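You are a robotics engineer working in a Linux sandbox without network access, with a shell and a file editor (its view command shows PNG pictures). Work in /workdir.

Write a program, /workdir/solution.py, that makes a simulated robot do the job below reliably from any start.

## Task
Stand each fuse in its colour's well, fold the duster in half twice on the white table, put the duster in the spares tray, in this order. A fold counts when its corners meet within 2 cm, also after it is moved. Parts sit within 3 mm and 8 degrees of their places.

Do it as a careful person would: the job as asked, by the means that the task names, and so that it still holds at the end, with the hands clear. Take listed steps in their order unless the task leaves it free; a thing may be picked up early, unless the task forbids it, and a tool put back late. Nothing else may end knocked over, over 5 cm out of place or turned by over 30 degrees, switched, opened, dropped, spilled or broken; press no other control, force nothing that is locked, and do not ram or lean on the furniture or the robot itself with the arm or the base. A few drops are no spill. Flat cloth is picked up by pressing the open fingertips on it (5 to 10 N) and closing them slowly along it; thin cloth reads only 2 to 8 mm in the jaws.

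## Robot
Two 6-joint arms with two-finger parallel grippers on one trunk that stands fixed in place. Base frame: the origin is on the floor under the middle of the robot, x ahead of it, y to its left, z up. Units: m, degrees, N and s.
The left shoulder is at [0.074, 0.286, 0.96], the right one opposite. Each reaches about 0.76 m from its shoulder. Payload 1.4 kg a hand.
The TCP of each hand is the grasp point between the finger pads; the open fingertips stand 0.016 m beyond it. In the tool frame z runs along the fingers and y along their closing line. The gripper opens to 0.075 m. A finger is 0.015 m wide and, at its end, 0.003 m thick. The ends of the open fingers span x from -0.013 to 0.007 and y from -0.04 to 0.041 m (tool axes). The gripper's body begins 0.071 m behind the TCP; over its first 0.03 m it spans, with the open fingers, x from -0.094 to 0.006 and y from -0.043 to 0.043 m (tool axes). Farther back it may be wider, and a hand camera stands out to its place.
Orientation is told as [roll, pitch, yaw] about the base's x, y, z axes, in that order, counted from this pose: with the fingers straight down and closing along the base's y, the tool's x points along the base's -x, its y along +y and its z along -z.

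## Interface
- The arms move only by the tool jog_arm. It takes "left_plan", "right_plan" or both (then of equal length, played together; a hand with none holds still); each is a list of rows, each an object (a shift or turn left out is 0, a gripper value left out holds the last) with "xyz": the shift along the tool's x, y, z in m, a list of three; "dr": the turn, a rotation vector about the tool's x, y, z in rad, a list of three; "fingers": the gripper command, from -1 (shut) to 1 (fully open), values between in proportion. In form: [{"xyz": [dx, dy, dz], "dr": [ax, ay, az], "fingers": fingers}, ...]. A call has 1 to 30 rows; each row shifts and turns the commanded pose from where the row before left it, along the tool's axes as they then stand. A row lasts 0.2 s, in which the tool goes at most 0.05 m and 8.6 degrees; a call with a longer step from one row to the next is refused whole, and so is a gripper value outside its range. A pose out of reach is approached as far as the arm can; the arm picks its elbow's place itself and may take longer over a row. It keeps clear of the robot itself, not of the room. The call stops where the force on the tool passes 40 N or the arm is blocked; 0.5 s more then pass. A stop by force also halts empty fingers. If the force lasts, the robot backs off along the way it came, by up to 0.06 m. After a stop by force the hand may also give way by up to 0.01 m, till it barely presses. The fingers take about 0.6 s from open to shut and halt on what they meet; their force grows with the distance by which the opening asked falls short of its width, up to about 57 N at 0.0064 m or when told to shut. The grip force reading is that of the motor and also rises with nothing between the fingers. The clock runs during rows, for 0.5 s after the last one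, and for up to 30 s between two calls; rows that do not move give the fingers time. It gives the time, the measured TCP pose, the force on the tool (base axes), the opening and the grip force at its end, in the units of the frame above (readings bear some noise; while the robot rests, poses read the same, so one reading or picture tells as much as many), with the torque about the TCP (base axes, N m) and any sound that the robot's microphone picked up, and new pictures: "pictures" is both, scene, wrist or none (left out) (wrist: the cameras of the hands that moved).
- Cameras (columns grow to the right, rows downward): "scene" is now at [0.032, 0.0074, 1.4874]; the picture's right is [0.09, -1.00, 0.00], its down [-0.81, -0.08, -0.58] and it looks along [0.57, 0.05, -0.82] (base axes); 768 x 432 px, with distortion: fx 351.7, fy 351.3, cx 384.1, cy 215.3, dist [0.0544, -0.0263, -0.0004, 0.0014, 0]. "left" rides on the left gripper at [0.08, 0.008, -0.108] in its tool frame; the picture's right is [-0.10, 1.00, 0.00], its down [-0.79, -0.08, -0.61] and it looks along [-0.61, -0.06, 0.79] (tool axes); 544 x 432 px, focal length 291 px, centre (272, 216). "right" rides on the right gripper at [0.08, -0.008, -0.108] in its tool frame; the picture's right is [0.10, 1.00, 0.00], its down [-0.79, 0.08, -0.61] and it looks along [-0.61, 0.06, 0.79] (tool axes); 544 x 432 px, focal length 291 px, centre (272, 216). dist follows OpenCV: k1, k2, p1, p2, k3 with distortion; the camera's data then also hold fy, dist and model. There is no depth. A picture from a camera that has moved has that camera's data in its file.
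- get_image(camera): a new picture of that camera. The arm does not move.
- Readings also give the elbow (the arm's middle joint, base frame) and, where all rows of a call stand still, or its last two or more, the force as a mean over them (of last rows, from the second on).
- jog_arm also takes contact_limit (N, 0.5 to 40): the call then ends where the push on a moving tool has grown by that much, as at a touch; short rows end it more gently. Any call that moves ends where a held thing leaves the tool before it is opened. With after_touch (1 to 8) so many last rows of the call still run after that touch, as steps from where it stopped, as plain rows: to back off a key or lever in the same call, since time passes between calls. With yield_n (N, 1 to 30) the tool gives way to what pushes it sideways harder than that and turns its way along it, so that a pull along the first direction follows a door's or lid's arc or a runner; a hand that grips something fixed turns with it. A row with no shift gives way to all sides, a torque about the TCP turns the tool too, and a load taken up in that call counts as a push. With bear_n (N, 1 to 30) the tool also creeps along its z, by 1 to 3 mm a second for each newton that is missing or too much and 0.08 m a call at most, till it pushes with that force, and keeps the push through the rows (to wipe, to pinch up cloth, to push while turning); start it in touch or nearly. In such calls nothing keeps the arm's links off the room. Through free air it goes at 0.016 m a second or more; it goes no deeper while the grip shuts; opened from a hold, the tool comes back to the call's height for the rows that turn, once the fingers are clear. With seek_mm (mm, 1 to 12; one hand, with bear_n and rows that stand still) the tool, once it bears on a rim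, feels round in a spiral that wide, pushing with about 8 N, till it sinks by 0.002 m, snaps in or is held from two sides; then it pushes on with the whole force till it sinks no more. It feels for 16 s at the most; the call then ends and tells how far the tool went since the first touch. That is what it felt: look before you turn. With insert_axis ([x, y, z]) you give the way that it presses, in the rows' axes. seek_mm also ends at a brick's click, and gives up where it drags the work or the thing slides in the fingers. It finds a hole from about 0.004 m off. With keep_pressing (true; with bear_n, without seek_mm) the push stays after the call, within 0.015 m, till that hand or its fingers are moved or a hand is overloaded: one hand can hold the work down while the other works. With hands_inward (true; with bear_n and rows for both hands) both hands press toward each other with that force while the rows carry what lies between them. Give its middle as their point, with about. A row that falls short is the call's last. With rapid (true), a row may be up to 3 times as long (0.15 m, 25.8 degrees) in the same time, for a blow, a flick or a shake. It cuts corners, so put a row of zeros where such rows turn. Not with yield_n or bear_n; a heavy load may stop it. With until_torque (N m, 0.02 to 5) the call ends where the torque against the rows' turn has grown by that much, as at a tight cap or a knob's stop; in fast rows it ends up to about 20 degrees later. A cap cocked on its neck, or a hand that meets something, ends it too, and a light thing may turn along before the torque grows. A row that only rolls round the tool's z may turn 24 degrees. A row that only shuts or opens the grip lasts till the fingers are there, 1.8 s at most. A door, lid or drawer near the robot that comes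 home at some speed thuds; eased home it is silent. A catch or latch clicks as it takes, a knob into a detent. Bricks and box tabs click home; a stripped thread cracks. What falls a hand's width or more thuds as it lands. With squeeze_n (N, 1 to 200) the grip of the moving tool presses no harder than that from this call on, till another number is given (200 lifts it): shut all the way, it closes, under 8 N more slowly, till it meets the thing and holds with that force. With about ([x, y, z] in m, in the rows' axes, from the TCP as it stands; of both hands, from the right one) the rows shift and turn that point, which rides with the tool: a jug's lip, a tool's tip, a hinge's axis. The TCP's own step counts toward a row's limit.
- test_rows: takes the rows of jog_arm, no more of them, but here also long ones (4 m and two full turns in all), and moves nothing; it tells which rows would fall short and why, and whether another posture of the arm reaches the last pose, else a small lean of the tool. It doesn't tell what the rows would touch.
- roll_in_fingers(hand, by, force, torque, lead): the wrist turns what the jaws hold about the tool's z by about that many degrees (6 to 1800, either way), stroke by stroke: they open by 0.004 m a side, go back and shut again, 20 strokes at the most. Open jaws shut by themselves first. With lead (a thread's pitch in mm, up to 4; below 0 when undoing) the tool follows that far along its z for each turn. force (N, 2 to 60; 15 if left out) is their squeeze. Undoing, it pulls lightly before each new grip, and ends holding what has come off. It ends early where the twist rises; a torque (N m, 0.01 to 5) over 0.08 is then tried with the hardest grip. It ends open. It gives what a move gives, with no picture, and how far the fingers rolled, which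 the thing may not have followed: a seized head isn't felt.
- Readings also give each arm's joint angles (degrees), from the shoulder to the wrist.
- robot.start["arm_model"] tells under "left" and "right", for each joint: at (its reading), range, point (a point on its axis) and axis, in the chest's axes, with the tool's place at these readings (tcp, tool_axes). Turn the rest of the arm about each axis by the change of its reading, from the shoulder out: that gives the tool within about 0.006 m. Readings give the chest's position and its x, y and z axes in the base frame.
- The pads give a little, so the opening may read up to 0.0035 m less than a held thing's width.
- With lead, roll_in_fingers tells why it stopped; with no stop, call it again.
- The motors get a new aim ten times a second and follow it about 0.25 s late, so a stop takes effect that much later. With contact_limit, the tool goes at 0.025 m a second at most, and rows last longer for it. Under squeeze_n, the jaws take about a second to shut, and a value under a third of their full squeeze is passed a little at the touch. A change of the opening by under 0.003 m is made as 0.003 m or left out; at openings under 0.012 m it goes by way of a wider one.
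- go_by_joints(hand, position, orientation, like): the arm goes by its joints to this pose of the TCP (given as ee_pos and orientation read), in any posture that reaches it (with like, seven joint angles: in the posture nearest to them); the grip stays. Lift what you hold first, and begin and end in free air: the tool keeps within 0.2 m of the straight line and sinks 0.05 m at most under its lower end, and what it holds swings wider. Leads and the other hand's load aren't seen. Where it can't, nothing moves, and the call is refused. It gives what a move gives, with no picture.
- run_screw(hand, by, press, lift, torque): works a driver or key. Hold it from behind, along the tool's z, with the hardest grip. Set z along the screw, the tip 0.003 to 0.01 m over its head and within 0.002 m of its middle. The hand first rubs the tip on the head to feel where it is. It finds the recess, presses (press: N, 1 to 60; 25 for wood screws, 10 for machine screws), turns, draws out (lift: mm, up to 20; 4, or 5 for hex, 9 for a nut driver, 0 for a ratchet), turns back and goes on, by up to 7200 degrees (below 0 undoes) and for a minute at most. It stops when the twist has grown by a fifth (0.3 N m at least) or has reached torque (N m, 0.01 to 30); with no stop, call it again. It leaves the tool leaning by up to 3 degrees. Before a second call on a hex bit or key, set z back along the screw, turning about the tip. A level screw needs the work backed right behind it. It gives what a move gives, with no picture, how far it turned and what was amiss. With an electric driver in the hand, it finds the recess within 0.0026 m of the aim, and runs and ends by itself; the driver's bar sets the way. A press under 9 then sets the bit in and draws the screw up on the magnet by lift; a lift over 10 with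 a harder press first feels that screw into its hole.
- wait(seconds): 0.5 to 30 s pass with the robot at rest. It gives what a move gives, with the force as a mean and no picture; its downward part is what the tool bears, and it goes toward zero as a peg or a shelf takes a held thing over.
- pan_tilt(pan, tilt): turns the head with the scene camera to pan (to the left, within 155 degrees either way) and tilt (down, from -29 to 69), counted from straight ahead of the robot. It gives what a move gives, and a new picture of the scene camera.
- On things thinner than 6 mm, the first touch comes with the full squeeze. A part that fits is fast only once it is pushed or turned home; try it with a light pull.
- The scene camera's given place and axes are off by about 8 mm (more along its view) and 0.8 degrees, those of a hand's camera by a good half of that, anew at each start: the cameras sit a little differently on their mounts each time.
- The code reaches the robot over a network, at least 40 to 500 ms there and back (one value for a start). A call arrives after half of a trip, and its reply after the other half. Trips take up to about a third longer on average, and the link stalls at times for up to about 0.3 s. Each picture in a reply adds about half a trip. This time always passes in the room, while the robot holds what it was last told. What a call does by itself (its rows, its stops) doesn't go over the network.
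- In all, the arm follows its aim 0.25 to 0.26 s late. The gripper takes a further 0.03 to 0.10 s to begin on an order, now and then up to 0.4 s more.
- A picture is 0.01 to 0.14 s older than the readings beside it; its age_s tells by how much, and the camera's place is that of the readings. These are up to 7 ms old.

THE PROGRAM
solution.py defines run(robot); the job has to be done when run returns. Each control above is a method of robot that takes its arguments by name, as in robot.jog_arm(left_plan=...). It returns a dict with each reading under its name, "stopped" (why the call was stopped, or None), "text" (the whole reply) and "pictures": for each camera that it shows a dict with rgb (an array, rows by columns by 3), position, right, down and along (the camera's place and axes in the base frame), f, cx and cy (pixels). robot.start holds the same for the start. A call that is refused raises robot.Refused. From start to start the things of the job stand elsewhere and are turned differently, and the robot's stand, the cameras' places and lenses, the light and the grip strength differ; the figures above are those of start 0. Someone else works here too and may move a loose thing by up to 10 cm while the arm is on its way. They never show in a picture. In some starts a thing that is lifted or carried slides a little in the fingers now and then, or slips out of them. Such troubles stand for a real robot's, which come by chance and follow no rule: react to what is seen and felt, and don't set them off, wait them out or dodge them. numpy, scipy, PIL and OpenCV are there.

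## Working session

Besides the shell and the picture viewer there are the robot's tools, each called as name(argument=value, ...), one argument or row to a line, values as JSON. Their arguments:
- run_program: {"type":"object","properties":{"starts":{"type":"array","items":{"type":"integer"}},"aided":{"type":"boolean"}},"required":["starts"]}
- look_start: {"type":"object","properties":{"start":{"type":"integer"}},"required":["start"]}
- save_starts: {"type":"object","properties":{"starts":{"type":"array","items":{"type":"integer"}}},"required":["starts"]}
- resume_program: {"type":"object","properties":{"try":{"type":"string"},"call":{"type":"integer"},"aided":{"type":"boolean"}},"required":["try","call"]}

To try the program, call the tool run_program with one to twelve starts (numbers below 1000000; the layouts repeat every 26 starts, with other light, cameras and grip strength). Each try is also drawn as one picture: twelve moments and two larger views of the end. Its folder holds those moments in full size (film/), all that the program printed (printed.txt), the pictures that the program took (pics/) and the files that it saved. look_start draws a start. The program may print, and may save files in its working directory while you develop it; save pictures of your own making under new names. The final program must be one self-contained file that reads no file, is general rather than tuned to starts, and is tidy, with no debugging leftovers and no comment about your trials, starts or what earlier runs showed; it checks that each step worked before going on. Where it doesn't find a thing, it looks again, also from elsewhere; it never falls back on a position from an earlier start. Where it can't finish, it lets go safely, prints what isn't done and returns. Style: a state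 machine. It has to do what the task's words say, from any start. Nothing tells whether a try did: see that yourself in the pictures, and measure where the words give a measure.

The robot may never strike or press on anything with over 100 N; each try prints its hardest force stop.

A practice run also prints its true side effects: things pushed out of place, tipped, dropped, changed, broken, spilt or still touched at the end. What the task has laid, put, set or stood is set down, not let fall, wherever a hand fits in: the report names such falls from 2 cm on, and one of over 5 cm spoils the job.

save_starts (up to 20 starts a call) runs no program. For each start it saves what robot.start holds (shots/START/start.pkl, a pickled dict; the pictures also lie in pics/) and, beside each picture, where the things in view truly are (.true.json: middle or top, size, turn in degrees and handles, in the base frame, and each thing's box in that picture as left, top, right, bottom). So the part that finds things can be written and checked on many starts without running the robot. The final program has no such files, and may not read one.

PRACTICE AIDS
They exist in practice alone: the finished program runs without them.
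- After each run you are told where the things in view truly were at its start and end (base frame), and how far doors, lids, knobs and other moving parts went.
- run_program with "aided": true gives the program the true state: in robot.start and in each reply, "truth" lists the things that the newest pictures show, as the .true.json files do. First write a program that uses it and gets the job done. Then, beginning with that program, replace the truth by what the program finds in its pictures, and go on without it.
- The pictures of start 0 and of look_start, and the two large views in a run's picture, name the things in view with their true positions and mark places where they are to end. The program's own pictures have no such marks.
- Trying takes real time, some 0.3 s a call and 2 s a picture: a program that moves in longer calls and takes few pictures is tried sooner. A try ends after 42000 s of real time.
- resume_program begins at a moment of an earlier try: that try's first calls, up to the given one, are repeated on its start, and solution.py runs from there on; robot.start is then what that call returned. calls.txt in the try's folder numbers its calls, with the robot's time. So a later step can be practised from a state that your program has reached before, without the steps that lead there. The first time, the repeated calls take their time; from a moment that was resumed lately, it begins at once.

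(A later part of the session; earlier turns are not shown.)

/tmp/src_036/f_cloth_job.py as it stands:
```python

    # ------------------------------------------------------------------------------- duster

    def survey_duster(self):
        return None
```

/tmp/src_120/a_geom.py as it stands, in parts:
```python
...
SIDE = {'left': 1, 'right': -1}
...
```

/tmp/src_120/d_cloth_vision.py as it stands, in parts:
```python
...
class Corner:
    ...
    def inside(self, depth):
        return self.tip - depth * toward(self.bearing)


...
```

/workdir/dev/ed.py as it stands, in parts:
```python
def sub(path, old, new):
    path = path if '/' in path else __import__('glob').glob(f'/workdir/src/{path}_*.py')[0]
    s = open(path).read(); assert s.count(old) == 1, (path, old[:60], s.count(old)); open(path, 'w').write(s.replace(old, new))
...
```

```bash
cd /workdir && diff /tmp/src_099/f_cloth_job.py src/f_cloth_job.py | head -150; cat dev/f27.py; cat dev/f31.py; cat dev/f32.py; cat dev/f35.py
```

```text
13,15c13,17
<     def hover(self, pinches, height=0.06):
<         self.rig.travel({hand: within_reach(hand, *tips_at(*pinch.spot(Pinch.OPENING, height)))
<                          for hand, pinch in pinches.items()},
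---
>     def hover(self, pinches, height, back=0.0):
>         """Take hands over the places of their pinches; a leaning hand may stand back from there."""
>         spots = {hand: pinch.spot(Pinch.OPENING, height) for hand, pinch in pinches.items()}
>         self.rig.travel({hand: within_reach(hand, *tips_at(point - back * flat(axes[:, 2]), axes))
>                          for hand, (point, axes) in spots.items()},
18,22c20,28
<     def approach(self, corners, plan, height=0.0):
<         """Hover over corners and see them from close by; gives the pinches planned for them."""
<         self.hover({hand: plan(hand, corner) for hand, corner in corners.items()})
<         seen = {hand: self.close_look(hand, corner, height, 18) for hand, corner in corners.items()}
<         return {hand: plan(hand, seen[hand]) for hand in seen} if all(seen.values()) else None
---
>     def approach(self, corners, plan, height=0.0, back=0.0):
>         """See corners from close by, or else from farther off; gives the pinches planned for them."""
>         for farther in (0, 0.03):
>             self.hover({hand: plan(hand, corner) for hand, corner in corners.items()},
>                        0.06 + farther, back + 2 * farther)
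>             seen = {hand: self.close_look(hand, corner, height, 18) for hand, corner in corners.items()}
>             if all(seen.values()):
>                 return {hand: plan(hand, seen[hand]) for hand in seen}
>         return None
43a50,63
>     def pinch_corners(self, plan, back=0.0):
>         """Take the chosen corners; a hand that misses tries once more while the other keeps hold."""
>         self.pinches, empty = {}, HANDS
>         for _ in range(2):
>             pinches = self.approach({hand: self.corners[hand] for hand in empty}, plan, back=back)
>             if not pinches:
>                 break
>             self.pinches.update(pinches)
>             if self.pinch_up(pinches):
>                 return True
>             empty = [hand for hand in HANDS if not self.holds_cloth([hand])]
>             self.let_go(empty, min(self.rig.opening(hand) for hand in empty))
>         return False
> 
63a84,100
>     def smooth(self, pin, yaw, layers):
>         """Pin the cloth down with one fingertip of the left hand, and open the other leftward over it."""
>         def spot(width, rise):
>             return jaws(pinch.pin, pinch.spot(width)[1], width, rise)
> 
>         rig, widths = self.rig, np.linspace(0.014, FULL_OPENING, 9)
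>         pinch = Pinch('left', at_level(pin, self.felt['left']), yaw, -1, layers)
>         pinch.lean += 4
>         rig.travel({'left': tips_at(*spot(widths[0], 0.03))}, self.level(0.07), opening=widths[0])
>         rises = rig.press({'left': spot(widths[0], 0)}, 5)
>         note('   pinned', pinch.lean, peek(self, ['left']))
>         if rises is not None:
>             rig.move({'left': [pressing('left', *spot(width, rises['left']), 5) for width in widths]},
>                      opening=widths, onward=True)
>         self.let_go(['left'], FULL_OPENING)
>         note('   stroked', peek(self, ['left']))
> 
176c213
<         """Take the two corners that lie plainest."""
---
>         """Take the two corners that lie plainest, so far in that both fingertips are on the cloth."""
179c216,218
<             return Pinch(hand, corner.inside(0.024), ahead + wrapped(corner.bearing - ahead, 90), 0)
---
>             yaw = ahead + wrapped(corner.bearing - ahead, 90)
>             lengthwise = abs(wrapped(yaw - corner.bearing, 180)) > 45
>             return Pinch(hand, corner.inside(HEAP if lengthwise else 0.024), yaw, 0)
181c220
<         self.attempt('spread the duster', 6)
---
>         self.attempt('pick the duster up', 6)
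184,185c223
<         self.pinches = self.approach(self.corners, plan)
<         return self.lift_heap if self.pinches and self.pinch_up(self.pinches) else self.drop_step
---
>         return self.lift_heap if self.pinch_corners(plan, back=0.08) else self.drop_step
191c229
<             swing = wrapped(self.bench.yaw + 45 * SIDE[hand] - self.corners[hand].bearing)
---
>             swing = wrapped(self.bench.yaw + POINT[hand] - self.corners[hand].bearing)
200,202c238,248
<         """Let the duster hang from its corners, and lay it down away from the robot."""
<         self.sweep([(0.12, 0.15, 0.3), (0.06, 0.16, 0.39), (0, 0.16, 0.39)], 0.03)
<         self.sweep([*np.linspace((0.01, 0.162, 0.35), (0.3, 0.162, 0.08), 7), (0.32, 0.162, 0.03)], 0.022)
---
>         """Let the duster hang and lay it down away from the robot, till its near edge lies straight."""
>         tries = self.attempt('spread the duster', 18)
>         self.sweep([(0.12, 0.145, 0.3), (0.06, 0.154, 0.39), (-0.06, 0.154, 0.39)], 0.03)
>         self.sweep([(-0.055, 0.156, 0.35), *np.linspace((0.08, 0.156, 0.28), (0.3, 0.156, 0.08), 6),
>                     (0.32, 0.156, 0.03)], 0.022)
>         outline = Outline(self.rig.look('scene'), self.bench.point(0.1, 0), 0.35)
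>         if outline.area > 0.03 and self.holds_cloth() and tries % 3:
>             _, length, crooked = outline.near_edge(self.bench.yaw)
>             note('   near edge', length, crooked)
>             if length < DUSTER_SIDE - 0.01 or crooked > 0.032:
>                 return self.spread
215,216c261
<         self.pinches = self.approach(self.corners, plan)
<         return self.lift_edge if self.pinches and self.pinch_up(self.pinches) else self.drop_step
---
>         return self.lift_edge if self.pinch_corners(plan) else self.drop_step
266,272c311,314
<         left, right = (outline.farthest(self.bench.yaw + 135 * SIDE[hand]).tip for hand in HANDS)
<         yaw, middle = heading(left - right) - 90, (left + right) / 2
<         depth, along = Frame(middle, yaw).local(outline.rim)
<         crooked = np.ptp(depth[(depth < 0.06) & (np.abs(along) < 0.165)])
<         note('laid', middle, yaw, gap(left, right), crooked)
<         if abs(gap(left, right) - DUSTER_SIDE) > 0.035 or gap(middle, self.bench.origin) > 0.16:
<             return self.drop_step
---
>         edge, length, crooked = outline.near_edge(self.bench.yaw)
>         note('laid', edge.origin, edge.yaw, length, crooked)
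>         if abs(length - DUSTER_SIDE) > 0.035 or gap(edge.origin, self.bench.origin) > 0.16:
>             return self.lay_half if self.tries['lay the duster out'] % 4 else self.drop_step
275c317
<         edge = Frame(middle, yaw - 3.5)
---
>         yaw, edge = edge.yaw, Frame(edge.origin, edge.yaw - 3.5)
313c355,356
<         """Slide the strip, under a fingertip at each end, to where both hands reach its right end."""
---
>         """Smooth the strip's left end toward the corners. Then slide it, under a fingertip at each
>         end, to where both hands reach its right end."""
321a365,366
>         end = Frame(pinches['left'].pin, pinches['left'].yaw - 45)
>         self.smooth(end.point(0.07, -0.01), end.yaw + 70, 2)
419,420c464,466
<         self.folds = 2
<         return self.survey_duster
---
>         corner = Frame(goals['left'], yaw).point(*-np.add(LANDING['left'], (0, DUSTER_SIDE / 2, 0)))
>         self.folds, self.duster = 2, Frame(corner, yaw)
>         return self.smooth_corner
434a481,486
> 
>     def smooth_corner(self):
>         """Smooth the corner that the left hand has curled."""
>         self.park(['right'])
>         self.smooth(self.duster.point(*SMOOTHING_PIN), self.duster.yaw - 15, 4)
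>         return self.survey_duster
exec(open('/workdir/dev/rep.py').read())
def num(T,pat,k=-1): return [float(x) for x in re.findall(r'-?\d+\.?\d*(?:e-?\d+)?',re.findall(pat+r'([^\n]*)',T.trace)[k])]
rows=[]
for T in tries(*sys.argv[1:]):
  try:
    call=lambda name: int([r for r in T.states if r[1]==name][0][0])
    yaw=T.job('place_square').tray.yaw; c=T.corners(call('take_square')+3); F=Frame(c[3],yaw)
    sp=lambda e: int(round(1e3*max(np.linalg.norm(a-b) for a in e for b in e)))
    g=re.findall(r'closed \{right[^\n]*rel tips([^\n]*)',T.trace[:T.trace.index('fold_over')])[-1]
    rows.append((sp(c),T.start,sp(T.corners(call('place_square'))),sp(T.corners(max(T.log))),*[str(mm([*F.local(c[k]),c[k][2]-c[3][2]]).tolist()).replace(',','') for k in range(3)],'grip',g,'landed',re.findall('landed rel tips([^\n]*)',T.trace)[-1]))
  except Exception as e: print(T.start,repr(e))
print('slid start landed tray | c0 c1 c2 from c3')
for r in sorted(rows): print(*r)
"""spread quality"""
exec(open('/workdir/dev/rep.py').read())
R=[];E=[]
for T in tries(*sys.argv[1:]):
    try:
        i=[i for i,l in enumerate(T.lines) if l.endswith(' spread')][0]
        tr=[np.array(re.findall(r'-?\d+',l.split('top')[0]),int).reshape(4,3) for l in T.lines[i:i+12] if l.startswith('TRUTH')]
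        j=T.job('lift_heap')
        h,e=tr[0],tr[2]
        nxt=[r[1] for r in T.states]; k=nxt.index('spread')
        R.append([int(T.run),T.start,T.start%26,round(wrapped(j.pinches['left'].yaw-j.corners['left'].bearing)),*(h[0]-h[3]),h[0][2],*(h[1]-h[2]),h[1][2],*(e[0]-e[3])[:2],*(e[1]-e[2])[:2],round(np.linalg.norm(e[0]-e[1])),nxt[k+2]=='pinch_edge'])
    except Exception as ex: E.append(repr(ex))
R=np.array(R); np.save('/tmp/f31.npy',R); np.set_printoptions(linewidth=200,suppress=True)
print('run start lay rel | hang 0-3 xyz z0 | hang 1-2 xyz z1 | end 0-3 | end 1-2 | 0-1 | ok', len(R))
print(np.percentile(R,[0,5,25,50,75,95,100],axis=0).round().astype(int))
print(R[(R[:,-1]==0)|(R[:,0]>=117)])
import collections; print(collections.Counter(E))
"""free left corner at fold_back: pictures + numbers"""
exec(open('/workdir/dev/rep.py').read())
ims=[];R=[]
for T in tries(*sys.argv[1:]):
    try:
        i=[i for i,l in enumerate(T.lines) if l.endswith('fold_back')][-1]
        b,a=T.pics('fold_back$','left',-1); n=a[0]
        C=T.corners(n); yaw=heading(C[3]-C[2])-90
        ideal=C[2]+0.37*toward(yaw+90)
        v=T.view(n); P=Plan(at_level(C[3],0.74),0.05,0.0005); im=np.ascontiguousarray(v.sample(P.points).astype(np.uint8))
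        cv2.circle(im,(100,100),3,(0,0,255),-1)
        k=[r for r in T.states if r[1]=='place_strip'][0]; E=T.corners(int(k[0]))
        F=Frame(E[3],yaw); d=[*mm(F.local(E[0])),mm(E[0][2]-E[3][2])]
        cv2.putText(im,f'{T.start} g{mm(gap(C[3],C[2]))} z{mm(C[3][2]-.74)}',(2,12),0,0.45,(0,0,0),1)
        cv2.putText(im,f'{d[0]},{d[1]},{d[2]} ={int(np.linalg.norm(d))}',(2,195),0,0.45,(0,0,0),1)
        ims.append(im); R.append([mm(gap(C[3],C[2])),mm(C[3][2]-.74),*d,np.linalg.norm(d)])
    except Exception as e: print(T.start,repr(e))
mosaic(ims,8)
print(np.percentile(R,[0,10,25,50,75,90,100],axis=0).round())
"""first fold: left corners vs taut span, refolds"""
exec(open('/workdir/dev/rep.py').read())
R=[]
for T in tries(*sys.argv[1:]):
    try:
        if sum(r[1]=='lift_edge' for r in T.states)!=1: continue
        j=T.job('place_strip'); k=[r for r in T.states if r[1]=='place_strip'][0]; E=T.corners(int(k[0])); yaw=heading(E[3]-E[2])-90
        d=[*mm(Frame(E[3],yaw).local(E[0])),mm(E[0][2]-E[3][2])]
        cl=[mm(float(x)) for x in re.findall(r'crease left ([\d.]+)',T.trace)]; cs=[mm(float(x)) for x in re.findall(r'crease scene ([\d.]+)',T.trace)]
        k2=[r for r in T.states if r[1]=='take_corners']
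        if k2: Z=T.corners(int(k2[0][0])); e=mm(Frame(Z[3],heading(Z[3]-Z[2])-90).local(Z[0]))
        else: e=[99,99]
        R.append([int(T.run),T.start,mm(j.span),len(j.refolds),mm(sum(j.refolds)),cl[0],cs[0],cl[-1],cs[-1],round(yaw-j.bench.yaw),mm(gap(E[3],E[2])),*d,*e,*mm(Frame(E[2],yaw).local(E[1]))])
    except Exception as e: pass
R=np.array(R); np.save('/tmp/f35.npy',R); np.set_printoptions(linewidth=200,suppress=True)
print('run start span n add cl0 cs0 cl cs yaw g23 | d03 xyz | after slide xy | d12',len(R)); print(np.percentile(R,[0,10,50,90,100],axis=0).round().astype(int))
print(R[(R[:,11]>21)|((R[:,14]>10)&(R[:,14]<99))|(R[:,0]>=120)])
```

```bash
cd /workdir && cat > /tmp/e.py <<'EOF'
from ed import sub
sub('f', "corner.inside(HEAP if lengthwise else 0.024)", "corner.inside(0.034 if lengthwise else 0.024)")
sub('f', "self.bench.yaw + POINT[hand] - self", "self.bench.yaw + 45 * SIDE[hand] - self")
sub('f', "(0.12, 0.145, 0.3), (0.06, 0.154, 0.39), (-0.06, 0.154, 0.39)", "(0.12, 0.147, 0.3), (0.06, 0.157, 0.39), (-0.06, 0.157, 0.39)")
sub('f', """(-0.055, 0.156, 0.35), *np.linspace((0.08, 0.156, 0.28), (0.3, 0.156, 0.08), 6),
                    (0.32, 0.156, 0.03)""", """(-0.055, 0.159, 0.35), *np.linspace((0.08, 0.159, 0.28), (0.3, 0.159, 0.08), 6),
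                    (0.32, 0.159, 0.03)""")
EOF
PYTHONPATH=dev python /tmp/e.py; grep -n -A14 "def smooth_corner" /tmp/src_116/f_cloth_job.py; python dev/build.py extra=w1 && V=0 python dev/mock.py 3 c | tail -3
```

```text
437:    def smooth_corner(self):
438-        """Smooth the corner that the left hand has curled: one finger pins it, the other opens over it."""
439-        def spot(width, rise):
440-            return jaws(pinch.pin, pinch.spot(width)[1], width, rise)
441-
442-        rig, widths = self.rig, np.linspace(0.014, FULL_OPENING, 9)
443-        pinch = Pinch('left', self.duster.point(*SMOOTHING_PIN), self.duster.yaw - 15, -1, 4)
444-        pinch.lean += 4
445-        self.park(['right'])
446-        note('   before', self.duster.origin, self.duster.yaw, show(self))
447-        rig.travel({'left': tips_at(*spot(widths[0], 0.03))}, self.level(0.07), opening=widths[0])
448-        rises = rig.press({'left': spot(widths[0], 0)}, 5)
449-        note('   stroked', peek(self, ['left']))
450-        if rises is not None:
451-            rig.move({'left': [pressing('left', *spot(width, rises['left']), 5) for width in widths]},
2134 lines
Not done: stand the fuses in their wells
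time 6.058775186538696
```

run_program(
  starts=[1456,1457,1458,1459,1460,1461,1462,1463,1464,1465,1466,1479],
  aided=true,
)

```text
start 1456: the program ran to its end; ended at 482 s after 246 calls; force stops 0; side effects: none; picture: runs/122_start1456/film.png
truly, at the start (base frame, m): green spare fuse middle [0.397, -0.263, 0.769], turned -96.0 degrees; red spare fuse middle [0.496, -0.064, 0.769], turned -45.0 degrees; blue spare fuse middle [0.402, -0.377, 0.769], turned -85.0 degrees; yellow spare fuse middle [0.382, -0.162, 0.769], turned -106.0 degrees; white spare fuse middle [0.405, -0.336, 0.769], turned -78.0 degrees; duster middle [0.502, 0.25, 0.762], its own corners [[0.434, 0.33, 0.741], [0.428, 0.2, 0.768], [0.493, 0.147, 0.741], [0.597, 0.379, 0.741]], 29% lying open; white table top [0.581, 0.05, 0.74], turned -77.0 degrees; spares tray top [0.642, -0.243, 0.744], turned -77.0 degrees; spares tray middle [0.612, -0.25, 0.755], turned -77.0 degrees
truly, at the end (base frame, m): green spare fuse middle [0.397, -0.263, 0.769], turned -96.0 degrees; red spare fuse middle [0.483, -0.031, 0.751], turned 6.0 degrees; blue spare fuse middle [0.402, -0.377, 0.769], turned -85.0 degrees; yellow spare fuse middle [0.382, -0.162, 0.769], turned -106.0 degrees; white spare fuse middle [0.405, -0.336, 0.769], turned -78.0 degrees; duster middle [0.637, -0.247, 0.751], its own corners [[0.589, -0.132, 0.76], [0.591, -0.147, 0.751], [0.599, -0.16, 0.754], [0.589, -0.129, 0.762]], 25% lying open; white table top [0.581, 0.05, 0.74], turned -77.0 degrees; spares tray top [0.642, -0.243, 0.744], turned -77.0 degrees; spares tray middle [0.612, -0.25, 0.755], turned -77.0 degrees
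Not done: stand the fuses in their wells

start 1457: the program ran to its end; ended at 329 s after 197 calls; force stops 0; side effects: none; picture: runs/122_start1457/film.png
truly, at the start (base frame, m): green spare fuse middle [0.306, -0.33, 0.769], turned -76.0 degrees; red spare fuse middle [0.301, -0.127, 0.769], turned -52.0 degrees; blue spare fuse middle [0.342, -0.467, 0.769], turned -68.0 degrees; yellow spare fuse middle [0.304, -0.233, 0.769], turned -93.0 degrees; white spare fuse middle [0.323, -0.42, 0.769], turned -92.0 degrees; duster middle [0.469, 0.184, 0.762], its own corners [[0.407, 0.269, 0.741], [0.392, 0.139, 0.768], [0.453, 0.082, 0.741], [0.573, 0.306, 0.741]], 29% lying open; white table top [0.533, -0.021, 0.74], turned -81.0 degrees; spares tray top [0.574, -0.318, 0.744], turned -81.0 degrees; spares tray middle [0.544, -0.323, 0.755], turned -81.0 degrees
truly, at the end (base frame, m): green spare fuse middle [0.306, -0.33, 0.769], turned -76.0 degrees; red spare fuse middle [0.301, -0.127, 0.769], turned -52.0 degrees; blue spare fuse middle [0.342, -0.467, 0.769], turned -68.0 degrees; yellow spare fuse middle [0.304, -0.233, 0.769], turned -93.0 degrees; white spare fuse middle [0.323, -0.42, 0.769], turned -92.0 degrees; duster middle [0.572, -0.33, 0.749], its own corners [[0.494, -0.236, 0.747], [0.495, -0.234, 0.748], [0.492, -0.236, 0.756], [0.494, -0.236, 0.745]], 25% lying open; white table top [0.533, -0.021, 0.74], turned -81.0 degrees; spares tray top [0.574, -0.318, 0.744], turned -81.0 degrees; spares tray middle [0.544, -0.323, 0.755], turned -81.0 degrees
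Not done: stand the fuses in their wells

start 1458: the program ran to its end; ended at 349 s after 205 calls; force stops 0; side effects: none; picture: runs/122_start1458/film.png
truly, at the start (base frame, m): green spare fuse middle [0.388, -0.235, 0.769], turned -63.0 degrees; red spare fuse middle [0.471, -0.045, 0.769], turned -35.0 degrees; blue spare fuse middle [0.535, -0.426, 0.769], turned -95.0 degrees; yellow spare fuse middle [0.379, -0.176, 0.769], turned -88.0 degrees; white spare fuse middle [0.423, -0.347, 0.769], turned -59.0 degrees; duster middle [0.492, 0.272, 0.762], its own corners [[0.421, 0.349, 0.741], [0.42, 0.219, 0.768], [0.487, 0.169, 0.741], [0.581, 0.404, 0.741]], 29% lying open; white table top [0.579, 0.076, 0.74], turned -75.0 degrees; spares tray top [0.653, -0.215, 0.744], turned -75.0 degrees; spares tray middle [0.623, -0.223, 0.755], turned -75.0 degrees
truly, at the end (base frame, m): green spare fuse middle [0.388, -0.235, 0.769], turned -63.0 degrees; red spare fuse middle [0.484, -0.079, 0.751], turned 20.0 degrees; blue spare fuse middle [0.535, -0.426, 0.769], turned -95.0 degrees; yellow spare fuse middle [0.379, -0.176, 0.769], turned -88.0 degrees; white spare fuse middle [0.423, -0.347, 0.769], turned -59.0 degrees; duster middle [0.649, -0.227, 0.749], its own corners [[0.57, -0.137, 0.748], [0.561, -0.144, 0.747], [0.562, -0.143, 0.757], [0.568, -0.137, 0.746]], 26% lying open; white table top [0.579, 0.076, 0.74], turned -75.0 degrees; spares tray top [0.653, -0.215, 0.744], turned -75.0 degrees; spares tray middle [0.623, -0.223, 0.755], turned -75.0 degrees
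Not done: stand the fuses in their wells

start 1459: the program ran to its end; ended at 345 s after 200 calls; force stops 0; side effects: none; picture: runs/122_start1459/film.png
truly, at the start (base frame, m): green spare fuse middle [0.298, -0.284, 0.769], turned -94.0 degrees; red spare fuse middle [0.269, -0.168, 0.769], turned -86.0 degrees; blue spare fuse middle [0.311, -0.423, 0.769], turned -100.0 degrees; yellow spare fuse middle [0.285, -0.218, 0.769], turned -92.0 degrees; white spare fuse middle [0.3, -0.333, 0.769], turned -75.0 degrees; duster middle [0.479, 0.199, 0.762], its own corners [[0.423, 0.288, 0.741], [0.398, 0.16, 0.768], [0.455, 0.098, 0.741], [0.592, 0.312, 0.741]], 29% lying open; white table top [0.527, -0.01, 0.74], turned -86.0 degrees; spares tray top [0.545, -0.31, 0.744], turned -86.0 degrees; spares tray middle [0.514, -0.312, 0.755], turned -86.0 degrees
truly, at the end (base frame, m): green spare fuse middle [0.298, -0.284, 0.769], turned -94.0 degrees; red spare fuse middle [0.269, -0.168, 0.769], turned -86.0 degrees; blue spare fuse middle [0.311, -0.423, 0.769], turned -100.0 degrees; yellow spare fuse middle [0.285, -0.218, 0.769], turned -92.0 degrees; white spare fuse middle [0.3, -0.333, 0.769], turned -75.0 degrees; duster middle [0.538, -0.306, 0.749], its own corners [[0.447, -0.225, 0.747], [0.442, -0.23, 0.747], [0.441, -0.23, 0.75], [0.446, -0.225, 0.745]], 26% lying open; white table top [0.527, -0.01, 0.74], turned -86.0 degrees; spares tray top [0.545, -0.31, 0.744], turned -86.0 degrees; spares tray middle [0.514, -0.312, 0.755], turned -86.0 degrees
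Not done: stand the fuses in their wells

start 1460: the program ran to its end; ended at 370 s after 196 calls; force stops 0; side effects: none; picture: runs/122_start1460/film.png
truly, at the start (base frame, m): green spare fuse middle [0.323, -0.283, 0.769], turned -110.0 degrees; red spare fuse middle [0.284, -0.19, 0.769], turned -66.0 degrees; blue spare fuse middle [0.373, -0.461, 0.769], turned -56.0 degrees; yellow spare fuse middle [0.292, -0.111, 0.769], turned -104.0 degrees; white spare fuse middle [0.33, -0.337, 0.769], turned -80.0 degrees; duster middle [0.428, 0.215, 0.762], its own corners [[0.36, 0.296, 0.741], [0.353, 0.166, 0.768], [0.418, 0.112, 0.741], [0.524, 0.343, 0.741]], 29% lying open; white table top [0.504, 0.014, 0.74], turned -78.0 degrees; spares tray top [0.563, -0.28, 0.744], turned -78.0 degrees; spares tray middle [0.532, -0.286, 0.755], turned -78.0 degrees
truly, at the end (base frame, m): green spare fuse middle [0.323, -0.283, 0.769], turned -110.0 degrees; red spare fuse middle [0.284, -0.19, 0.769], turned -66.0 degrees; blue spare fuse middle [0.373, -0.461, 0.769], turned -56.0 degrees; yellow spare fuse middle [0.292, -0.111, 0.769], turned -104.0 degrees; white spare fuse middle [0.33, -0.337, 0.769], turned -80.0 degrees; duster middle [0.56, -0.293, 0.749], its own corners [[0.47, -0.209, 0.746], [0.473, -0.21, 0.748], [0.471, -0.209, 0.75], [0.469, -0.21, 0.745]], 25% lying open; white table top [0.504, 0.014, 0.74], turned -78.0 degrees; spares tray top [0.563, -0.28, 0.744], turned -78.0 degrees; spares tray middle [0.532, -0.286, 0.755], turned -78.0 degrees
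Not done: stand the fuses in their wells

start 1461: the program ran to its end; ended at 276 s after 156 calls; force stops 0; side effects: none; picture: runs/122_start1461/film.png
truly, at the start (base frame, m): green spare fuse middle [0.278, -0.343, 0.769], turned -86.0 degrees; red spare fuse middle [0.401, -0.155, 0.769], turned -119.0 degrees; blue spare fuse middle [0.302, -0.462, 0.769], turned -82.0 degrees; yellow spare fuse middle [0.286, -0.249, 0.769], turned -69.0 degrees; white spare fuse middle [0.277, -0.414, 0.769], turned -82.0 degrees; duster middle [0.454, 0.16, 0.762], its own corners [[0.396, 0.248, 0.741], [0.374, 0.119, 0.768], [0.433, 0.059, 0.741], [0.563, 0.277, 0.741]], 29% lying open; white table top [0.508, -0.048, 0.74], turned -84.0 degrees; spares tray top [0.534, -0.346, 0.744], turned -84.0 degrees; spares tray middle [0.503, -0.35, 0.755], turned -84.0 degrees
truly, at the end (base frame, m): green spare fuse middle [0.278, -0.343, 0.769], turned -86.0 degrees; red spare fuse middle [0.401, -0.155, 0.769], turned -119.0 degrees; blue spare fuse middle [0.302, -0.462, 0.769], turned -82.0 degrees; yellow spare fuse middle [0.286, -0.249, 0.769], turned -69.0 degrees; white spare fuse middle [0.277, -0.414, 0.769], turned -82.0 degrees; duster middle [0.424, 0.291, 0.742], its own corners [[0.284, 0.439, 0.746], [0.403, 0.09, 0.751], [0.4, 0.084, 0.741], [0.285, 0.441, 0.741]], 51% lying open; white table top [0.508, -0.048, 0.74], turned -84.0 degrees; spares tray top [0.534, -0.346, 0.744], turned -84.0 degrees; spares tray middle [0.503, -0.35, 0.755], turned -84.0 degrees
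Not done: stand the fuses in their wells; fold the duster twice; put the duster in the tray

start 1462: the program ran to its end; ended at 434 s after 241 calls; force stops 0; side effects: none; picture: runs/122_start1462/film.png
truly, at the start (base frame, m): green spare fuse middle [0.244, -0.33, 0.769], turned -75.0 degrees; red spare fuse middle [0.279, -0.18, 0.769], turned -113.0 degrees; blue spare fuse middle [0.249, -0.452, 0.769], turned -67.0 degrees; yellow spare fuse middle [0.251, -0.22, 0.769], turned -80.0 degrees; white spare fuse middle [0.25, -0.405, 0.769], turned -85.0 degrees; duster middle [0.451, 0.155, 0.762], its own corners [[0.396, 0.244, 0.741], [0.37, 0.117, 0.768], [0.426, 0.054, 0.741], [0.565, 0.267, 0.741]], 29% lying open; white table top [0.497, -0.055, 0.74], turned -86.0 degrees; spares tray top [0.511, -0.355, 0.744], turned -86.0 degrees; spares tray middle [0.48, -0.357, 0.755], turned -86.0 degrees
truly, at the end (base frame, m): green spare fuse middle [0.244, -0.33, 0.769], turned -75.0 degrees; red spare fuse middle [0.279, -0.18, 0.769], turned -113.0 degrees; blue spare fuse middle [0.249, -0.452, 0.769], turned -67.0 degrees; yellow spare fuse middle [0.251, -0.22, 0.769], turned -80.0 degrees; white spare fuse middle [0.25, -0.405, 0.769], turned -85.0 degrees; duster middle [0.512, -0.367, 0.749], its own corners [[0.411, -0.296, 0.747], [0.412, -0.296, 0.748], [0.413, -0.3, 0.756], [0.411, -0.295, 0.745]], 26% lying open; white table top [0.497, -0.055, 0.74], turned -86.0 degrees; spares tray top [0.511, -0.355, 0.744], turned -86.0 degrees; spares tray middle [0.48, -0.357, 0.755], turned -86.0 degrees
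Not done: stand the fuses in their wells

start 1463: the program ran to its end; ended at 409 s after 198 calls; force stops 0; side effects: none; picture: runs/122_start1463/film.png
truly, at the start (base frame, m): green spare fuse middle [0.346, -0.268, 0.769], turned -77.0 degrees; red spare fuse middle [0.345, -0.072, 0.769], turned -89.0 degrees; blue spare fuse middle [0.474, -0.442, 0.769], turned -98.0 degrees; yellow spare fuse middle [0.299, -0.18, 0.769], turned -73.0 degrees; white spare fuse middle [0.337, -0.315, 0.769], turned -67.0 degrees; duster middle [0.425, 0.256, 0.762], its own corners [[0.354, 0.333, 0.741], [0.354, 0.203, 0.768], [0.421, 0.153, 0.741], [0.514, 0.389, 0.741]], 29% lying open; white table top [0.513, 0.06, 0.74], turned -75.0 degrees; spares tray top [0.589, -0.23, 0.744], turned -75.0 degrees; spares tray middle [0.559, -0.238, 0.755], turned -75.0 degrees
truly, at the end (base frame, m): green spare fuse middle [0.346, -0.268, 0.769], turned -77.0 degrees; red spare fuse middle [0.345, -0.072, 0.769], turned -89.0 degrees; blue spare fuse middle [0.474, -0.442, 0.769], turned -98.0 degrees; yellow spare fuse middle [0.299, -0.18, 0.769], turned -73.0 degrees; white spare fuse middle [0.337, -0.315, 0.769], turned -67.0 degrees; duster middle [0.584, -0.246, 0.751], its own corners [[0.5, -0.166, 0.746], [0.495, -0.157, 0.745], [0.493, -0.16, 0.753], [0.499, -0.17, 0.745]], 24% lying open; white table top [0.513, 0.06, 0.74], turned -75.0 degrees; spares tray top [0.589, -0.23, 0.744], turned -75.0 degrees; spares tray middle [0.559, -0.238, 0.755], turned -75.0 degrees
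Not done: stand the fuses in their wells

start 1464: the program ran to its end; ended at 394 s after 199 calls; force stops 0; side effects: none; picture: runs/122_start1464/film.png
truly, at the start (base frame, m): green spare fuse middle [0.317, -0.218, 0.769], turned -60.0 degrees; red spare fuse middle [0.285, -0.092, 0.769], turned -85.0 degrees; blue spare fuse middle [0.364, -0.336, 0.769], turned -61.0 degrees; yellow spare fuse middle [0.292, -0.139, 0.769], turned -83.0 degrees; white spare fuse middle [0.337, -0.283, 0.769], turned -91.0 degrees; duster middle [0.402, 0.316, 0.762], its own corners [[0.329, 0.391, 0.741], [0.331, 0.261, 0.768], [0.4, 0.212, 0.741], [0.488, 0.45, 0.741]], 29% lying open; white table top [0.493, 0.121, 0.74], turned -74.0 degrees; spares tray top [0.575, -0.167, 0.744], turned -74.0 degrees; spares tray middle [0.545, -0.176, 0.755], turned -74.0 degrees
truly, at the end (base frame, m): green spare fuse middle [0.317, -0.218, 0.769], turned -60.0 degrees; red spare fuse middle [0.285, -0.092, 0.769], turned -85.0 degrees; blue spare fuse middle [0.364, -0.336, 0.769], turned -61.0 degrees; yellow spare fuse middle [0.292, -0.139, 0.769], turned -83.0 degrees; white spare fuse middle [0.337, -0.283, 0.769], turned -91.0 degrees; duster middle [0.576, -0.185, 0.749], its own corners [[0.48, -0.121, 0.746], [0.476, -0.101, 0.745], [0.477, -0.102, 0.749], [0.479, -0.123, 0.745]], 25% lying open; white table top [0.493, 0.121, 0.74], turned -74.0 degrees; spares tray top [0.575, -0.167, 0.744], turned -74.0 degrees; spares tray middle [0.545, -0.176, 0.755], turned -74.0 degrees
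Not done: stand the fuses in their wells

start 1465: the program ran to its end; ended at 348 s after 195 calls; force stops 0; side effects: none; picture: runs/122_start1465/film.png
truly, at the start (base frame, m): green spare fuse middle [0.271, -0.331, 0.769], turned -81.0 degrees; red spare fuse middle [0.283, -0.128, 0.769], turned -116.0 degrees; blue spare fuse middle [0.303, -0.453, 0.769], turned -103.0 degrees; yellow spare fuse middle [0.26, -0.198, 0.769], turned -113.0 degrees; white spare fuse middle [0.3, -0.408, 0.769], turned -74.0 degrees; duster middle [0.437, 0.182, 0.762], its own corners [[0.376, 0.267, 0.741], [0.359, 0.138, 0.768], [0.42, 0.08, 0.741], [0.542, 0.303, 0.741]], 29% lying open; white table top [0.5, -0.024, 0.74], turned -82.0 degrees; spares tray top [0.538, -0.321, 0.744], turned -82.0 degrees; spares tray middle [0.507, -0.326, 0.755], turned -82.0 degrees
truly, at the end (base frame, m): green spare fuse middle [0.271, -0.331, 0.769], turned -81.0 degrees; red spare fuse middle [0.283, -0.128, 0.769], turned -116.0 degrees; blue spare fuse middle [0.303, -0.453, 0.769], turned -103.0 degrees; yellow spare fuse middle [0.26, -0.198, 0.769], turned -113.0 degrees; white spare fuse middle [0.3, -0.408, 0.769], turned -74.0 degrees; duster middle [0.542, -0.334, 0.748], its own corners [[0.449, -0.255, 0.747], [0.447, -0.254, 0.748], [0.445, -0.26, 0.756], [0.451, -0.256, 0.745]], 26% lying open; white table top [0.5, -0.024, 0.74], turned -82.0 degrees; spares tray top [0.538, -0.321, 0.744], turned -82.0 degrees; spares tray middle [0.507, -0.326, 0.755], turned -82.0 degrees
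Not done: stand the fuses in their wells

start 1466: the program ran to its end; ended at 431 s after 204 calls; force stops 0; side effects: none; picture: runs/122_start1466/film.png
truly, at the start (base frame, m): green spare fuse middle [0.333, -0.297, 0.769], turned -60.0 degrees; red spare fuse middle [0.296, -0.118, 0.769], turned -77.0 degrees; blue spare fuse middle [0.362, -0.415, 0.769], turned -109.0 degrees; yellow spare fuse middle [0.31, -0.249, 0.769], turned -71.0 degrees; white spare fuse middle [0.34, -0.364, 0.769], turned -54.0 degrees; duster middle [0.413, 0.233, 0.762], its own corners [[0.342, 0.309, 0.741], [0.342, 0.179, 0.768], [0.41, 0.129, 0.741], [0.502, 0.366, 0.741]], 29% lying open; white table top [0.501, 0.037, 0.74], turned -75.0 degrees; spares tray top [0.577, -0.254, 0.744], turned -75.0 degrees; spares tray middle [0.547, -0.262, 0.755], turned -75.0 degrees
truly, at the end (base frame, m): green spare fuse middle [0.333, -0.297, 0.769], turned -60.0 degrees; red spare fuse middle [0.296, -0.118, 0.769], turned -77.0 degrees; blue spare fuse middle [0.362, -0.415, 0.769], turned -109.0 degrees; yellow spare fuse middle [0.31, -0.249, 0.769], turned -71.0 degrees; white spare fuse middle [0.34, -0.364, 0.769], turned -54.0 degrees; duster middle [0.579, -0.266, 0.749], its own corners [[0.491, -0.176, 0.746], [0.49, -0.181, 0.747], [0.489, -0.182, 0.751], [0.488, -0.182, 0.745]], 26% lying open; white table top [0.501, 0.037, 0.74], turned -75.0 degrees; spares tray top [0.577, -0.254, 0.744], turned -75.0 degrees; spares tray middle [0.547, -0.262, 0.755], turned -75.0 degrees
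Not done: stand the fuses in their wells

start 1479: the program ran to its end; ended at 340 s after 198 calls; force stops 0; side effects: none; picture: runs/122_start1479/film.png
truly, at the start (base frame, m): green spare fuse middle [0.413, -0.256, 0.769], turned -87.0 degrees; red spare fuse middle [0.463, -0.034, 0.769], turned -60.0 degrees; blue spare fuse middle [0.441, -0.379, 0.769], turned -74.0 degrees; yellow spare fuse middle [0.423, -0.125, 0.769], turned -63.0 degrees; white spare fuse middle [0.44, -0.297, 0.769], turned -100.0 degrees; duster middle [0.571, 0.246, 0.762], its own corners [[0.508, 0.33, 0.741], [0.493, 0.201, 0.768], [0.555, 0.144, 0.741], [0.674, 0.368, 0.741]], 29% lying open; white table top [0.636, 0.041, 0.74], turned -81.0 degrees; spares tray top [0.677, -0.256, 0.744], turned -81.0 degrees; spares tray middle [0.647, -0.26, 0.755], turned -81.0 degrees
truly, at the end (base frame, m): green spare fuse middle [0.413, -0.256, 0.769], turned -87.0 degrees; red spare fuse middle [0.463, -0.034, 0.769], turned -60.0 degrees; blue spare fuse middle [0.441, -0.379, 0.769], turned -74.0 degrees; yellow spare fuse middle [0.423, -0.125, 0.769], turned -63.0 degrees; white spare fuse middle [0.44, -0.297, 0.769], turned -100.0 degrees; duster middle [0.675, -0.271, 0.75], its own corners [[0.583, -0.193, 0.746], [0.581, -0.188, 0.747], [0.584, -0.191, 0.755], [0.584, -0.192, 0.745]], 25% lying open; white table top [0.636, 0.041, 0.74], turned -81.0 degrees; spares tray top [0.677, -0.256, 0.744], turned -81.0 degrees; spares tray middle [0.647, -0.26, 0.755], turned -81.0 degrees
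Not done: stand the fuses in their wells
```

```bash
cd /workdir; R=$(ls runs | tail -1 | cut -c1-3); echo $R; python dev/f27.py $R | cut -c1-90; python dev/f31.py $R | tail -14; python dev/f35.py $R | tail -13; python dev/f32.py $R
```

```text
122
1461 IndexError('list index out of range')
slid start landed tray | c0 c1 c2 from c3
9 1457 10 11 [-1 1 2] [0 -7 3] [-3 -4 7] grip  [[-21 -20 9] [-25 -23 9]] landed  [[-21 17 
11 1464 14 22 [1 1 2] [-5 -8 5] [-6 2 3] grip  [[-20 -25 14] [-26 -31 15]] landed  [[-21 1
11 1466 11 8 [3 8 1] [3 0 3] [3 -2 7] grip  [[-24 -2 13] [-22 -13 12]] landed  [[-22 13 21
12 1460 13 5 [1 2 1] [5 -9 3] [5 -4 5] grip  [[-16 -25 7] [-17 -32 7]] landed  [[-15 8 14]
13 1458 12 14 [2 0 2] [-5 -7 2] [-6 -6 10] grip  [[-4 -25 19] [-4 -29 17]] landed  [[-4 19
14 1456 15 34 [-2 -5 1] [0 -12 4] [0 -9 11] grip  [[-3 -28 15] [-6 -33 16]] landed  [[-4 1
14 1462 14 12 [0 0 2] [-1 -4 3] [-1 -7 12] grip  [[-24 -20 8] [-27 -24 9]] landed  [[-23 1
14 1463 15 14 [4 3 1] [2 14 0] [-4 10 9] grip  [[-2 -31 13] [-6 -35 13]] landed  [[-5 31 2
14 1465 14 13 [-3 0 2] [-4 -2 2] [-7 -6 11] grip  [[-16 -19 7] [-20 -27 8]] landed  [[-12 
14 1479 14 10 [-2 -3 2] [-2 8 0] [-1 5 13] grip  [[-21 -18 21] [-22 -21 20]] landed  [[-18
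27 1459 28 9 [1 -1 4] [-6 -26 2] [-8 -23 4] grip  [[-23 -21 8] [-27 -28 9]] landed  [[-20 
 [ 122 1479   23  -90  -36   57 -270  104  -38   59 -291  115  -89   57  -51   11  371    1]]
[[ 122 1456    0  -90  -55   57 -316   68  -47   32 -343   64 -338   57 -320   11  369    1]
 [ 122 1457    1  -90  -84   19 -317   75  -84   24 -303  105 -374  -20 -333  -26  369    1]
 [ 122 1458    2  -90  -59   43 -325   59  -65   25 -339   64 -365   -8 -365  -14  370    1]
 [ 122 1459    3  -90  -81   42 -297   83  -67   25 -320   82 -372   15 -365    6  370    1]
 [ 122 1460    4  -90  -72   28 -312   76  -71   25 -291  114 -372    0 -289  -13  367    1]
 [ 122 1461    5  -90  -62   34 -324   69  -40    0 -301   98 -347   30 -307    0  370    1]
 [ 122 1462    6  -90  -52   24 -323   69  -56   14 -297  115 -371  -11 -321  -26  371    1]
 [ 122 1463    7  -90  -70   39 -327   67  -94   23 -319   79 -340   37 -327    8  368    1]
 [ 122 1464    8  -90  -36   50 -309   77  -75   31 -331   79 -333   15 -324  -15  365    1]
 [ 122 1465    9  -90  -48   39 -325   74  -58   20 -305  100 -336   14 -295  -12  370    1]
 [ 122 1466   10  -90  -75   23 -328   67  -38    9 -316   88  -89   10  -51    0  337    0]
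 [ 122 1479   23  -90 -127   11 -270  104  -74   59 -344   54 -319   31 -329    8  368    1]]
Counter()
 [ 122 1479  355    3   18  194  191  181  191   -5  371   23    3   25   99   99    7   10]]
[[ 122 1456  342    0    0  172  185  172  185   -7  365   22   -1    5   -2   -7    5    5]
 [ 122 1457  337    0    0  178  191  178  191   -7  369   -2    3    2    0    2    3    5]
 [ 122 1458  338    0    0  174  186  174  186  -11  370    9   -6   15    0    0    1    9]
 [ 122 1459  333    0    0  179  186  179  186   -5  371    1   -2    9    1   -1    7    7]
 [ 122 1460  333    0    0  180  186  180  186   -8  369    1    2    7    2    1    2    5]
 [ 122 1461  346    0    0  177  184  177  184   -7  371   -2   -1    7   99   99    7    3]
 [ 122 1462  355    3   18  194  189  181  188  -10  370    0    0    2    0    0    3    5]
 [ 122 1463  344    0    0  177  184  177  184   -9  366   23   -1   20    3    2    3    7]
 [ 122 1464  336    0    0  177  188  177  188   -9  369    3    2    0    2    0    4    6]
 [ 122 1465  334    0    0  180  185  180  185   -6  368   -3    2    3   -1   -1    6    4]
 [ 122 1466  342    0    0  179  181  179  181  -11  367   13    2   25    7    3    0   10]
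 [ 122 1479  333    0    0  178  185  178  185   -9  370    1   -7   16    2   -6    3    5]]
[[362.   1.  -3.  -7.   0.   2.]
 [365.   1.  -2.  -6.   2.   4.]
 [366.   1.  -0.  -1.   3.   5.]
 [367.   1.   1.  -0.   7.   8.]
 [368.   5.  10.   2.  15.  20.]
 [370.  12.  21.   2.  20.  28.]
 [370.  14.  23.   3.  25.  30.]]
```

```bash
cd /workdir; for s in 1461; do grep -v TRUTH runs/122_start$s/trace.txt | awk '/place_strip/{f=1} f' | cut -c1-200 | head -60; done
```

```text
#95 t=170 place_strip
  #97 pic left
  corner left ([330 362.1 745.3], [-14 1 0], 0, 0.9169)
  #98 pic right
  corner right ([300.3 -15 743], [-10 -6 0], 0, 0.9071)
   arrive {left: [-2.8376 1.5042 -1.0418]} ([-0.3 -0.1 0.1])
   arrive {left: [0.4214 0.3283 -1.5855]} ([-0 -0.2 -0.1])
   pressed {left: ([-3.3 1.1 -1.7], 6.6)}
  #104 pic left
   pinned 4 
  #108 pic left
   stroked 
   arrive {left: [2.0965 -0.7904 1.2536], right: [-0.3405 1.3055 0.2631]} ([0.1 0.3 0.1], [-0.2 -0 -0.8])
   arrive {left: [-2.3963 -1.2109 -1.9192]} ([0.2 -0.4 0])
   pressed {left: ([-6.1 -1.4 -3], 5), right: ([-4.4 -1.1 -1.3], 4.1)}
   pressed {left: ([-6.1 -1.5 -3.3], 4.7), right: ([-3.4 -0.5 -1.8], 7.8)}
#117 t=208 raise_end
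  #120 pic left
  corner left ([558.6 135.9 749.3], [-0 9 0], 0, 0.9534)
  #121 pic right
  corner right None
#121 t=214 drop_step
#123 t=217 survey_duster
  #126 pic scene
survey [0.3907 0.0869 0.7432] 15.36 size 0.1861 0.3734 1.009
#126 t=225 place_strip
  #128 pic left
  corner left ([284.1 446.2 745.3], [-14 1 0], -3, 0.8928)
  #129 pic right
  corner right ([391.1 78.5 743], [-6 -9 0], 12, 0.5638)
   arrive {left: [0.632 -0.7571 0.9642]} ([-0.2 0.3 0])
   pressed {left: ([-3.6 -1.4 -1], 7.5)}
  #134 pic left
   pinned 4 
  #138 pic left
   stroked 
   arrive {left: [0.5013 -1.163 -0.3763], right: [-1.6095 -0.5882 -7.875]} ([0.1 0.2 0.2], [0.3 -0.3 -0.4])
   arrive {right: [-0.4033 -0.0392 0.9937]} ([0.1 -0 0.2])
   pressed {left: ([-3.9 -2.4 -2.3], 4.2), right: ([-4.2 -3.2 -3.6], 4.5)}
   pressed {left: ([-3.7 -2.8 -2.4], 5.1), right: ([-3 -1.8 -3.9], 5.2)}
#147 t=258 raise_end
  #150 pic left
  corner left ([560.6 148.1 749.3], [2 21 0], 3, 0.93)
  #151 pic right
  corner right None
#151 t=265 drop_step
#153 t=268 survey_duster
  #156 pic scene
survey [0.3943 0.0913 0.7432] 17.46 size 0.186 0.3763 1.008
#156 t=275 place_strip
```

View /workdir/runs/122_start1461/film.png

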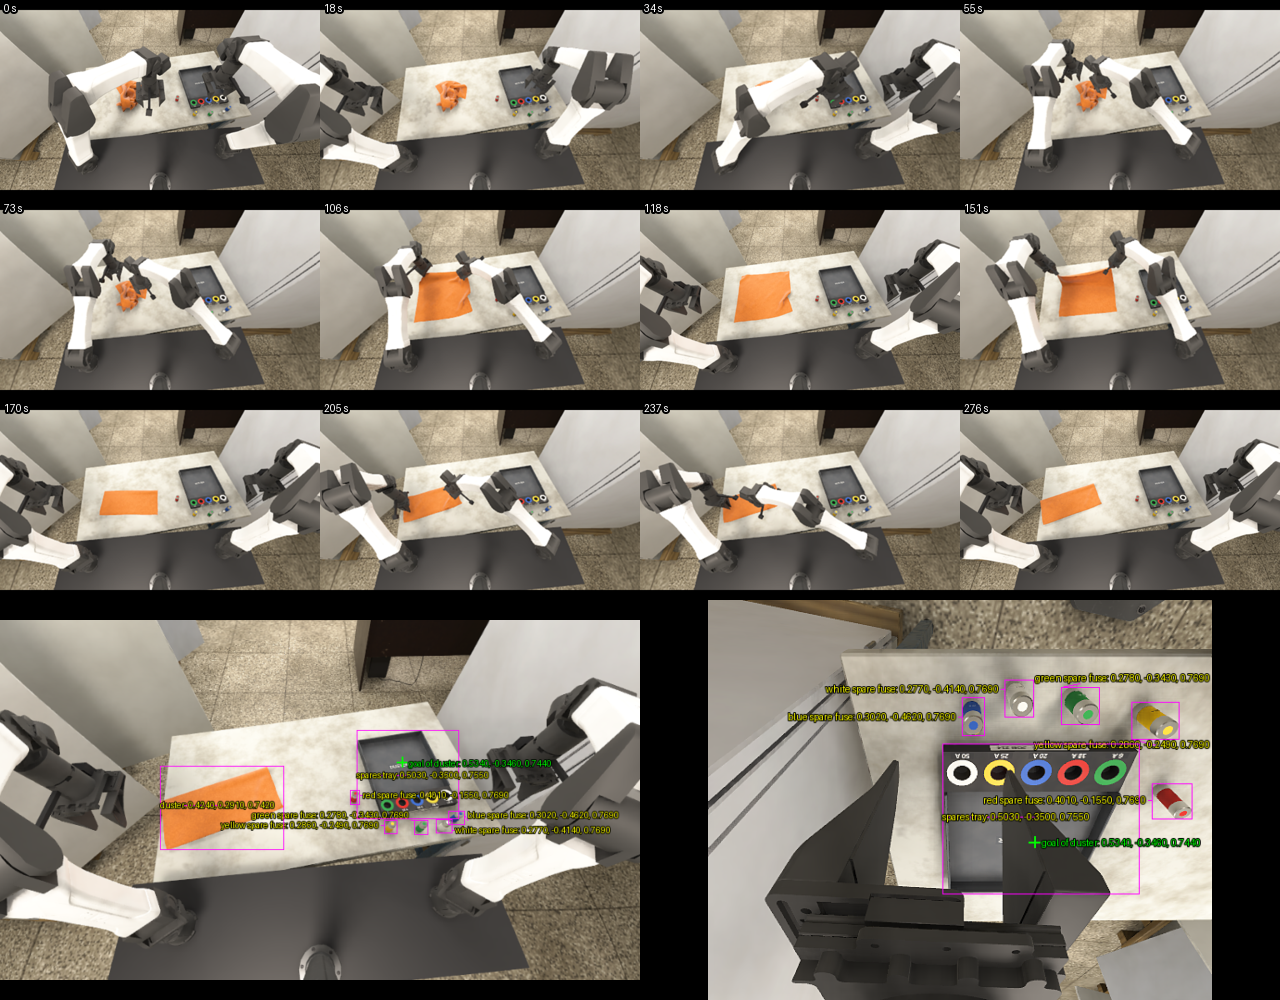

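```bash
cd /workdir && cat dev/rep.py; cat dev/sv.py; python dev/sv.py 122 1461 98 151 r
```

```text
"""Offline access to a try: T = Try(run, start); T.view(n), T.corners(n), T.tips(hand, n), T.job(state)"""
import glob, re, pickle, sys, os
src = ''.join(open(f).read() for f in sorted(glob.glob('/workdir/src/[a-y]_*.py'))) + open('/workdir/dev/wrap.py').read()
exec(src, globals())
def note(*a): pass
class Try:
    def __init__(s, run, start):
        s.d = f'/workdir/runs/{int(run):03d}_start{start}'; s.start = start; s.run = run
        s.log = pickle.load(open(s.d + '/log.pkl', 'rb')); s.trace = open(s.d + '/trace.txt').read(); s.lines = s.trace.split('\n')
        s.states = [l.split() for l in open(s.d + '/states.txt')]
        s.rig = Rig.__new__(Rig); s.rig.__dict__.update(_load(s.states[-1][2])[2])
    def job(s, name, k=0):
        j = Job.__new__(Job); j.__dict__.update(_load([r for r in s.states if r[1] == name][k][2])[1]); j.rig = s.rig; return j
    def at(s, n):
        r = {}
        for k in range(max(1, n - 6), n + 1): r.update(s.log.get(k, (0, 0, {}))[2])
        s.rig.reply = r; return s.rig
    def view(s, n):
        (c, p), = s.log[n][2]['pictures'].items()
        v = View({**p, 'rgb': cv2.imread(f'{s.d}/p{n:03d}{c[0]}.png')[:, :, ::-1].copy()}); rig = s.at(n)
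        return v.moved(rig.head_errors[:3], rig.head_errors[3:]) if c == 'scene' else rig.models[c].true_view(v, *rig.reading(c))
    def corners(s, n):
        for k in range(n, 0, -1):
            for t in s.log.get(k, (0, 0, {}))[2].get('truth') or []:
                if t['name'] == 'duster': return np.array(t['own_corners'])
    def pics(s, pattern, cam='', nth=0):
        """Pictures before and after the line."""
        i = [i for i, l in enumerate(s.lines) if re.search(pattern, l)][nth]
        P = [(j, int(m[1])) for j, l in enumerate(s.lines) for m in [re.match(r'\s*#(\d+) pic ' + cam, l)] if m]
        return [n for j, n in P if j < i], [n for j, n in P if j > i]
def tries(*runs):
    for run in runs:
        for d in sorted(glob.glob(f'/workdir/runs/{int(run):03d}_start*'), key=lambda d: int(d.split('start')[-1])):
            if os.path.exists(d + '/log.pkl'): yield Try(run, int(d.split('start')[-1]))
mm = lambda v: np.round(1e3 * np.asarray(v, float)).astype(int)
def mosaic(ims, cols, scale=1, path='/tmp/a.png'):
    h, w = max(i.shape[0] for i in ims), max(i.shape[1] for i in ims); out = np.zeros((h * -(-len(ims) // cols), w * cols, 3), np.uint8)
    for k, im in enumerate(ims): out[k // cols * h:k // cols * h + im.shape[0], k % cols * w:k % cols * w + im.shape[1]] = im
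    cv2.imwrite(path, cv2.resize(out[:, :, ::-1], None, fx=scale, fy=scale, interpolation=cv2.INTER_AREA if scale < 1 else cv2.INTER_CUBIC))
"""sv.py RUN START [cams] : scene pictures (top views) and hand pictures from the cloth part on"""
exec(open('/workdir/dev/rep.py').read())
T=Try(sys.argv[1],int(sys.argv[2])); a,b=(int(x) for x in sys.argv[3:5]); ims=[]
for n in sorted(T.log):
    p=T.log[n][2].get('pictures')
    if p and a<=n<=b:
        c=list(p)[0]
        if len(sys.argv)>5 and c[0] not in sys.argv[5]: continue
        v=T.view(n); im=np.ascontiguousarray(v.sample(Plan([0.48,0.18,0.74],0.27,0.00125).points).astype(np.uint8) if c=='scene' else v.rgb)
        cv2.putText(im,f'{n}{c[0]}',(5,25),0,0.9,(0,0,255),2); ims.append(im)
mosaic(ims,5,0.55)
```

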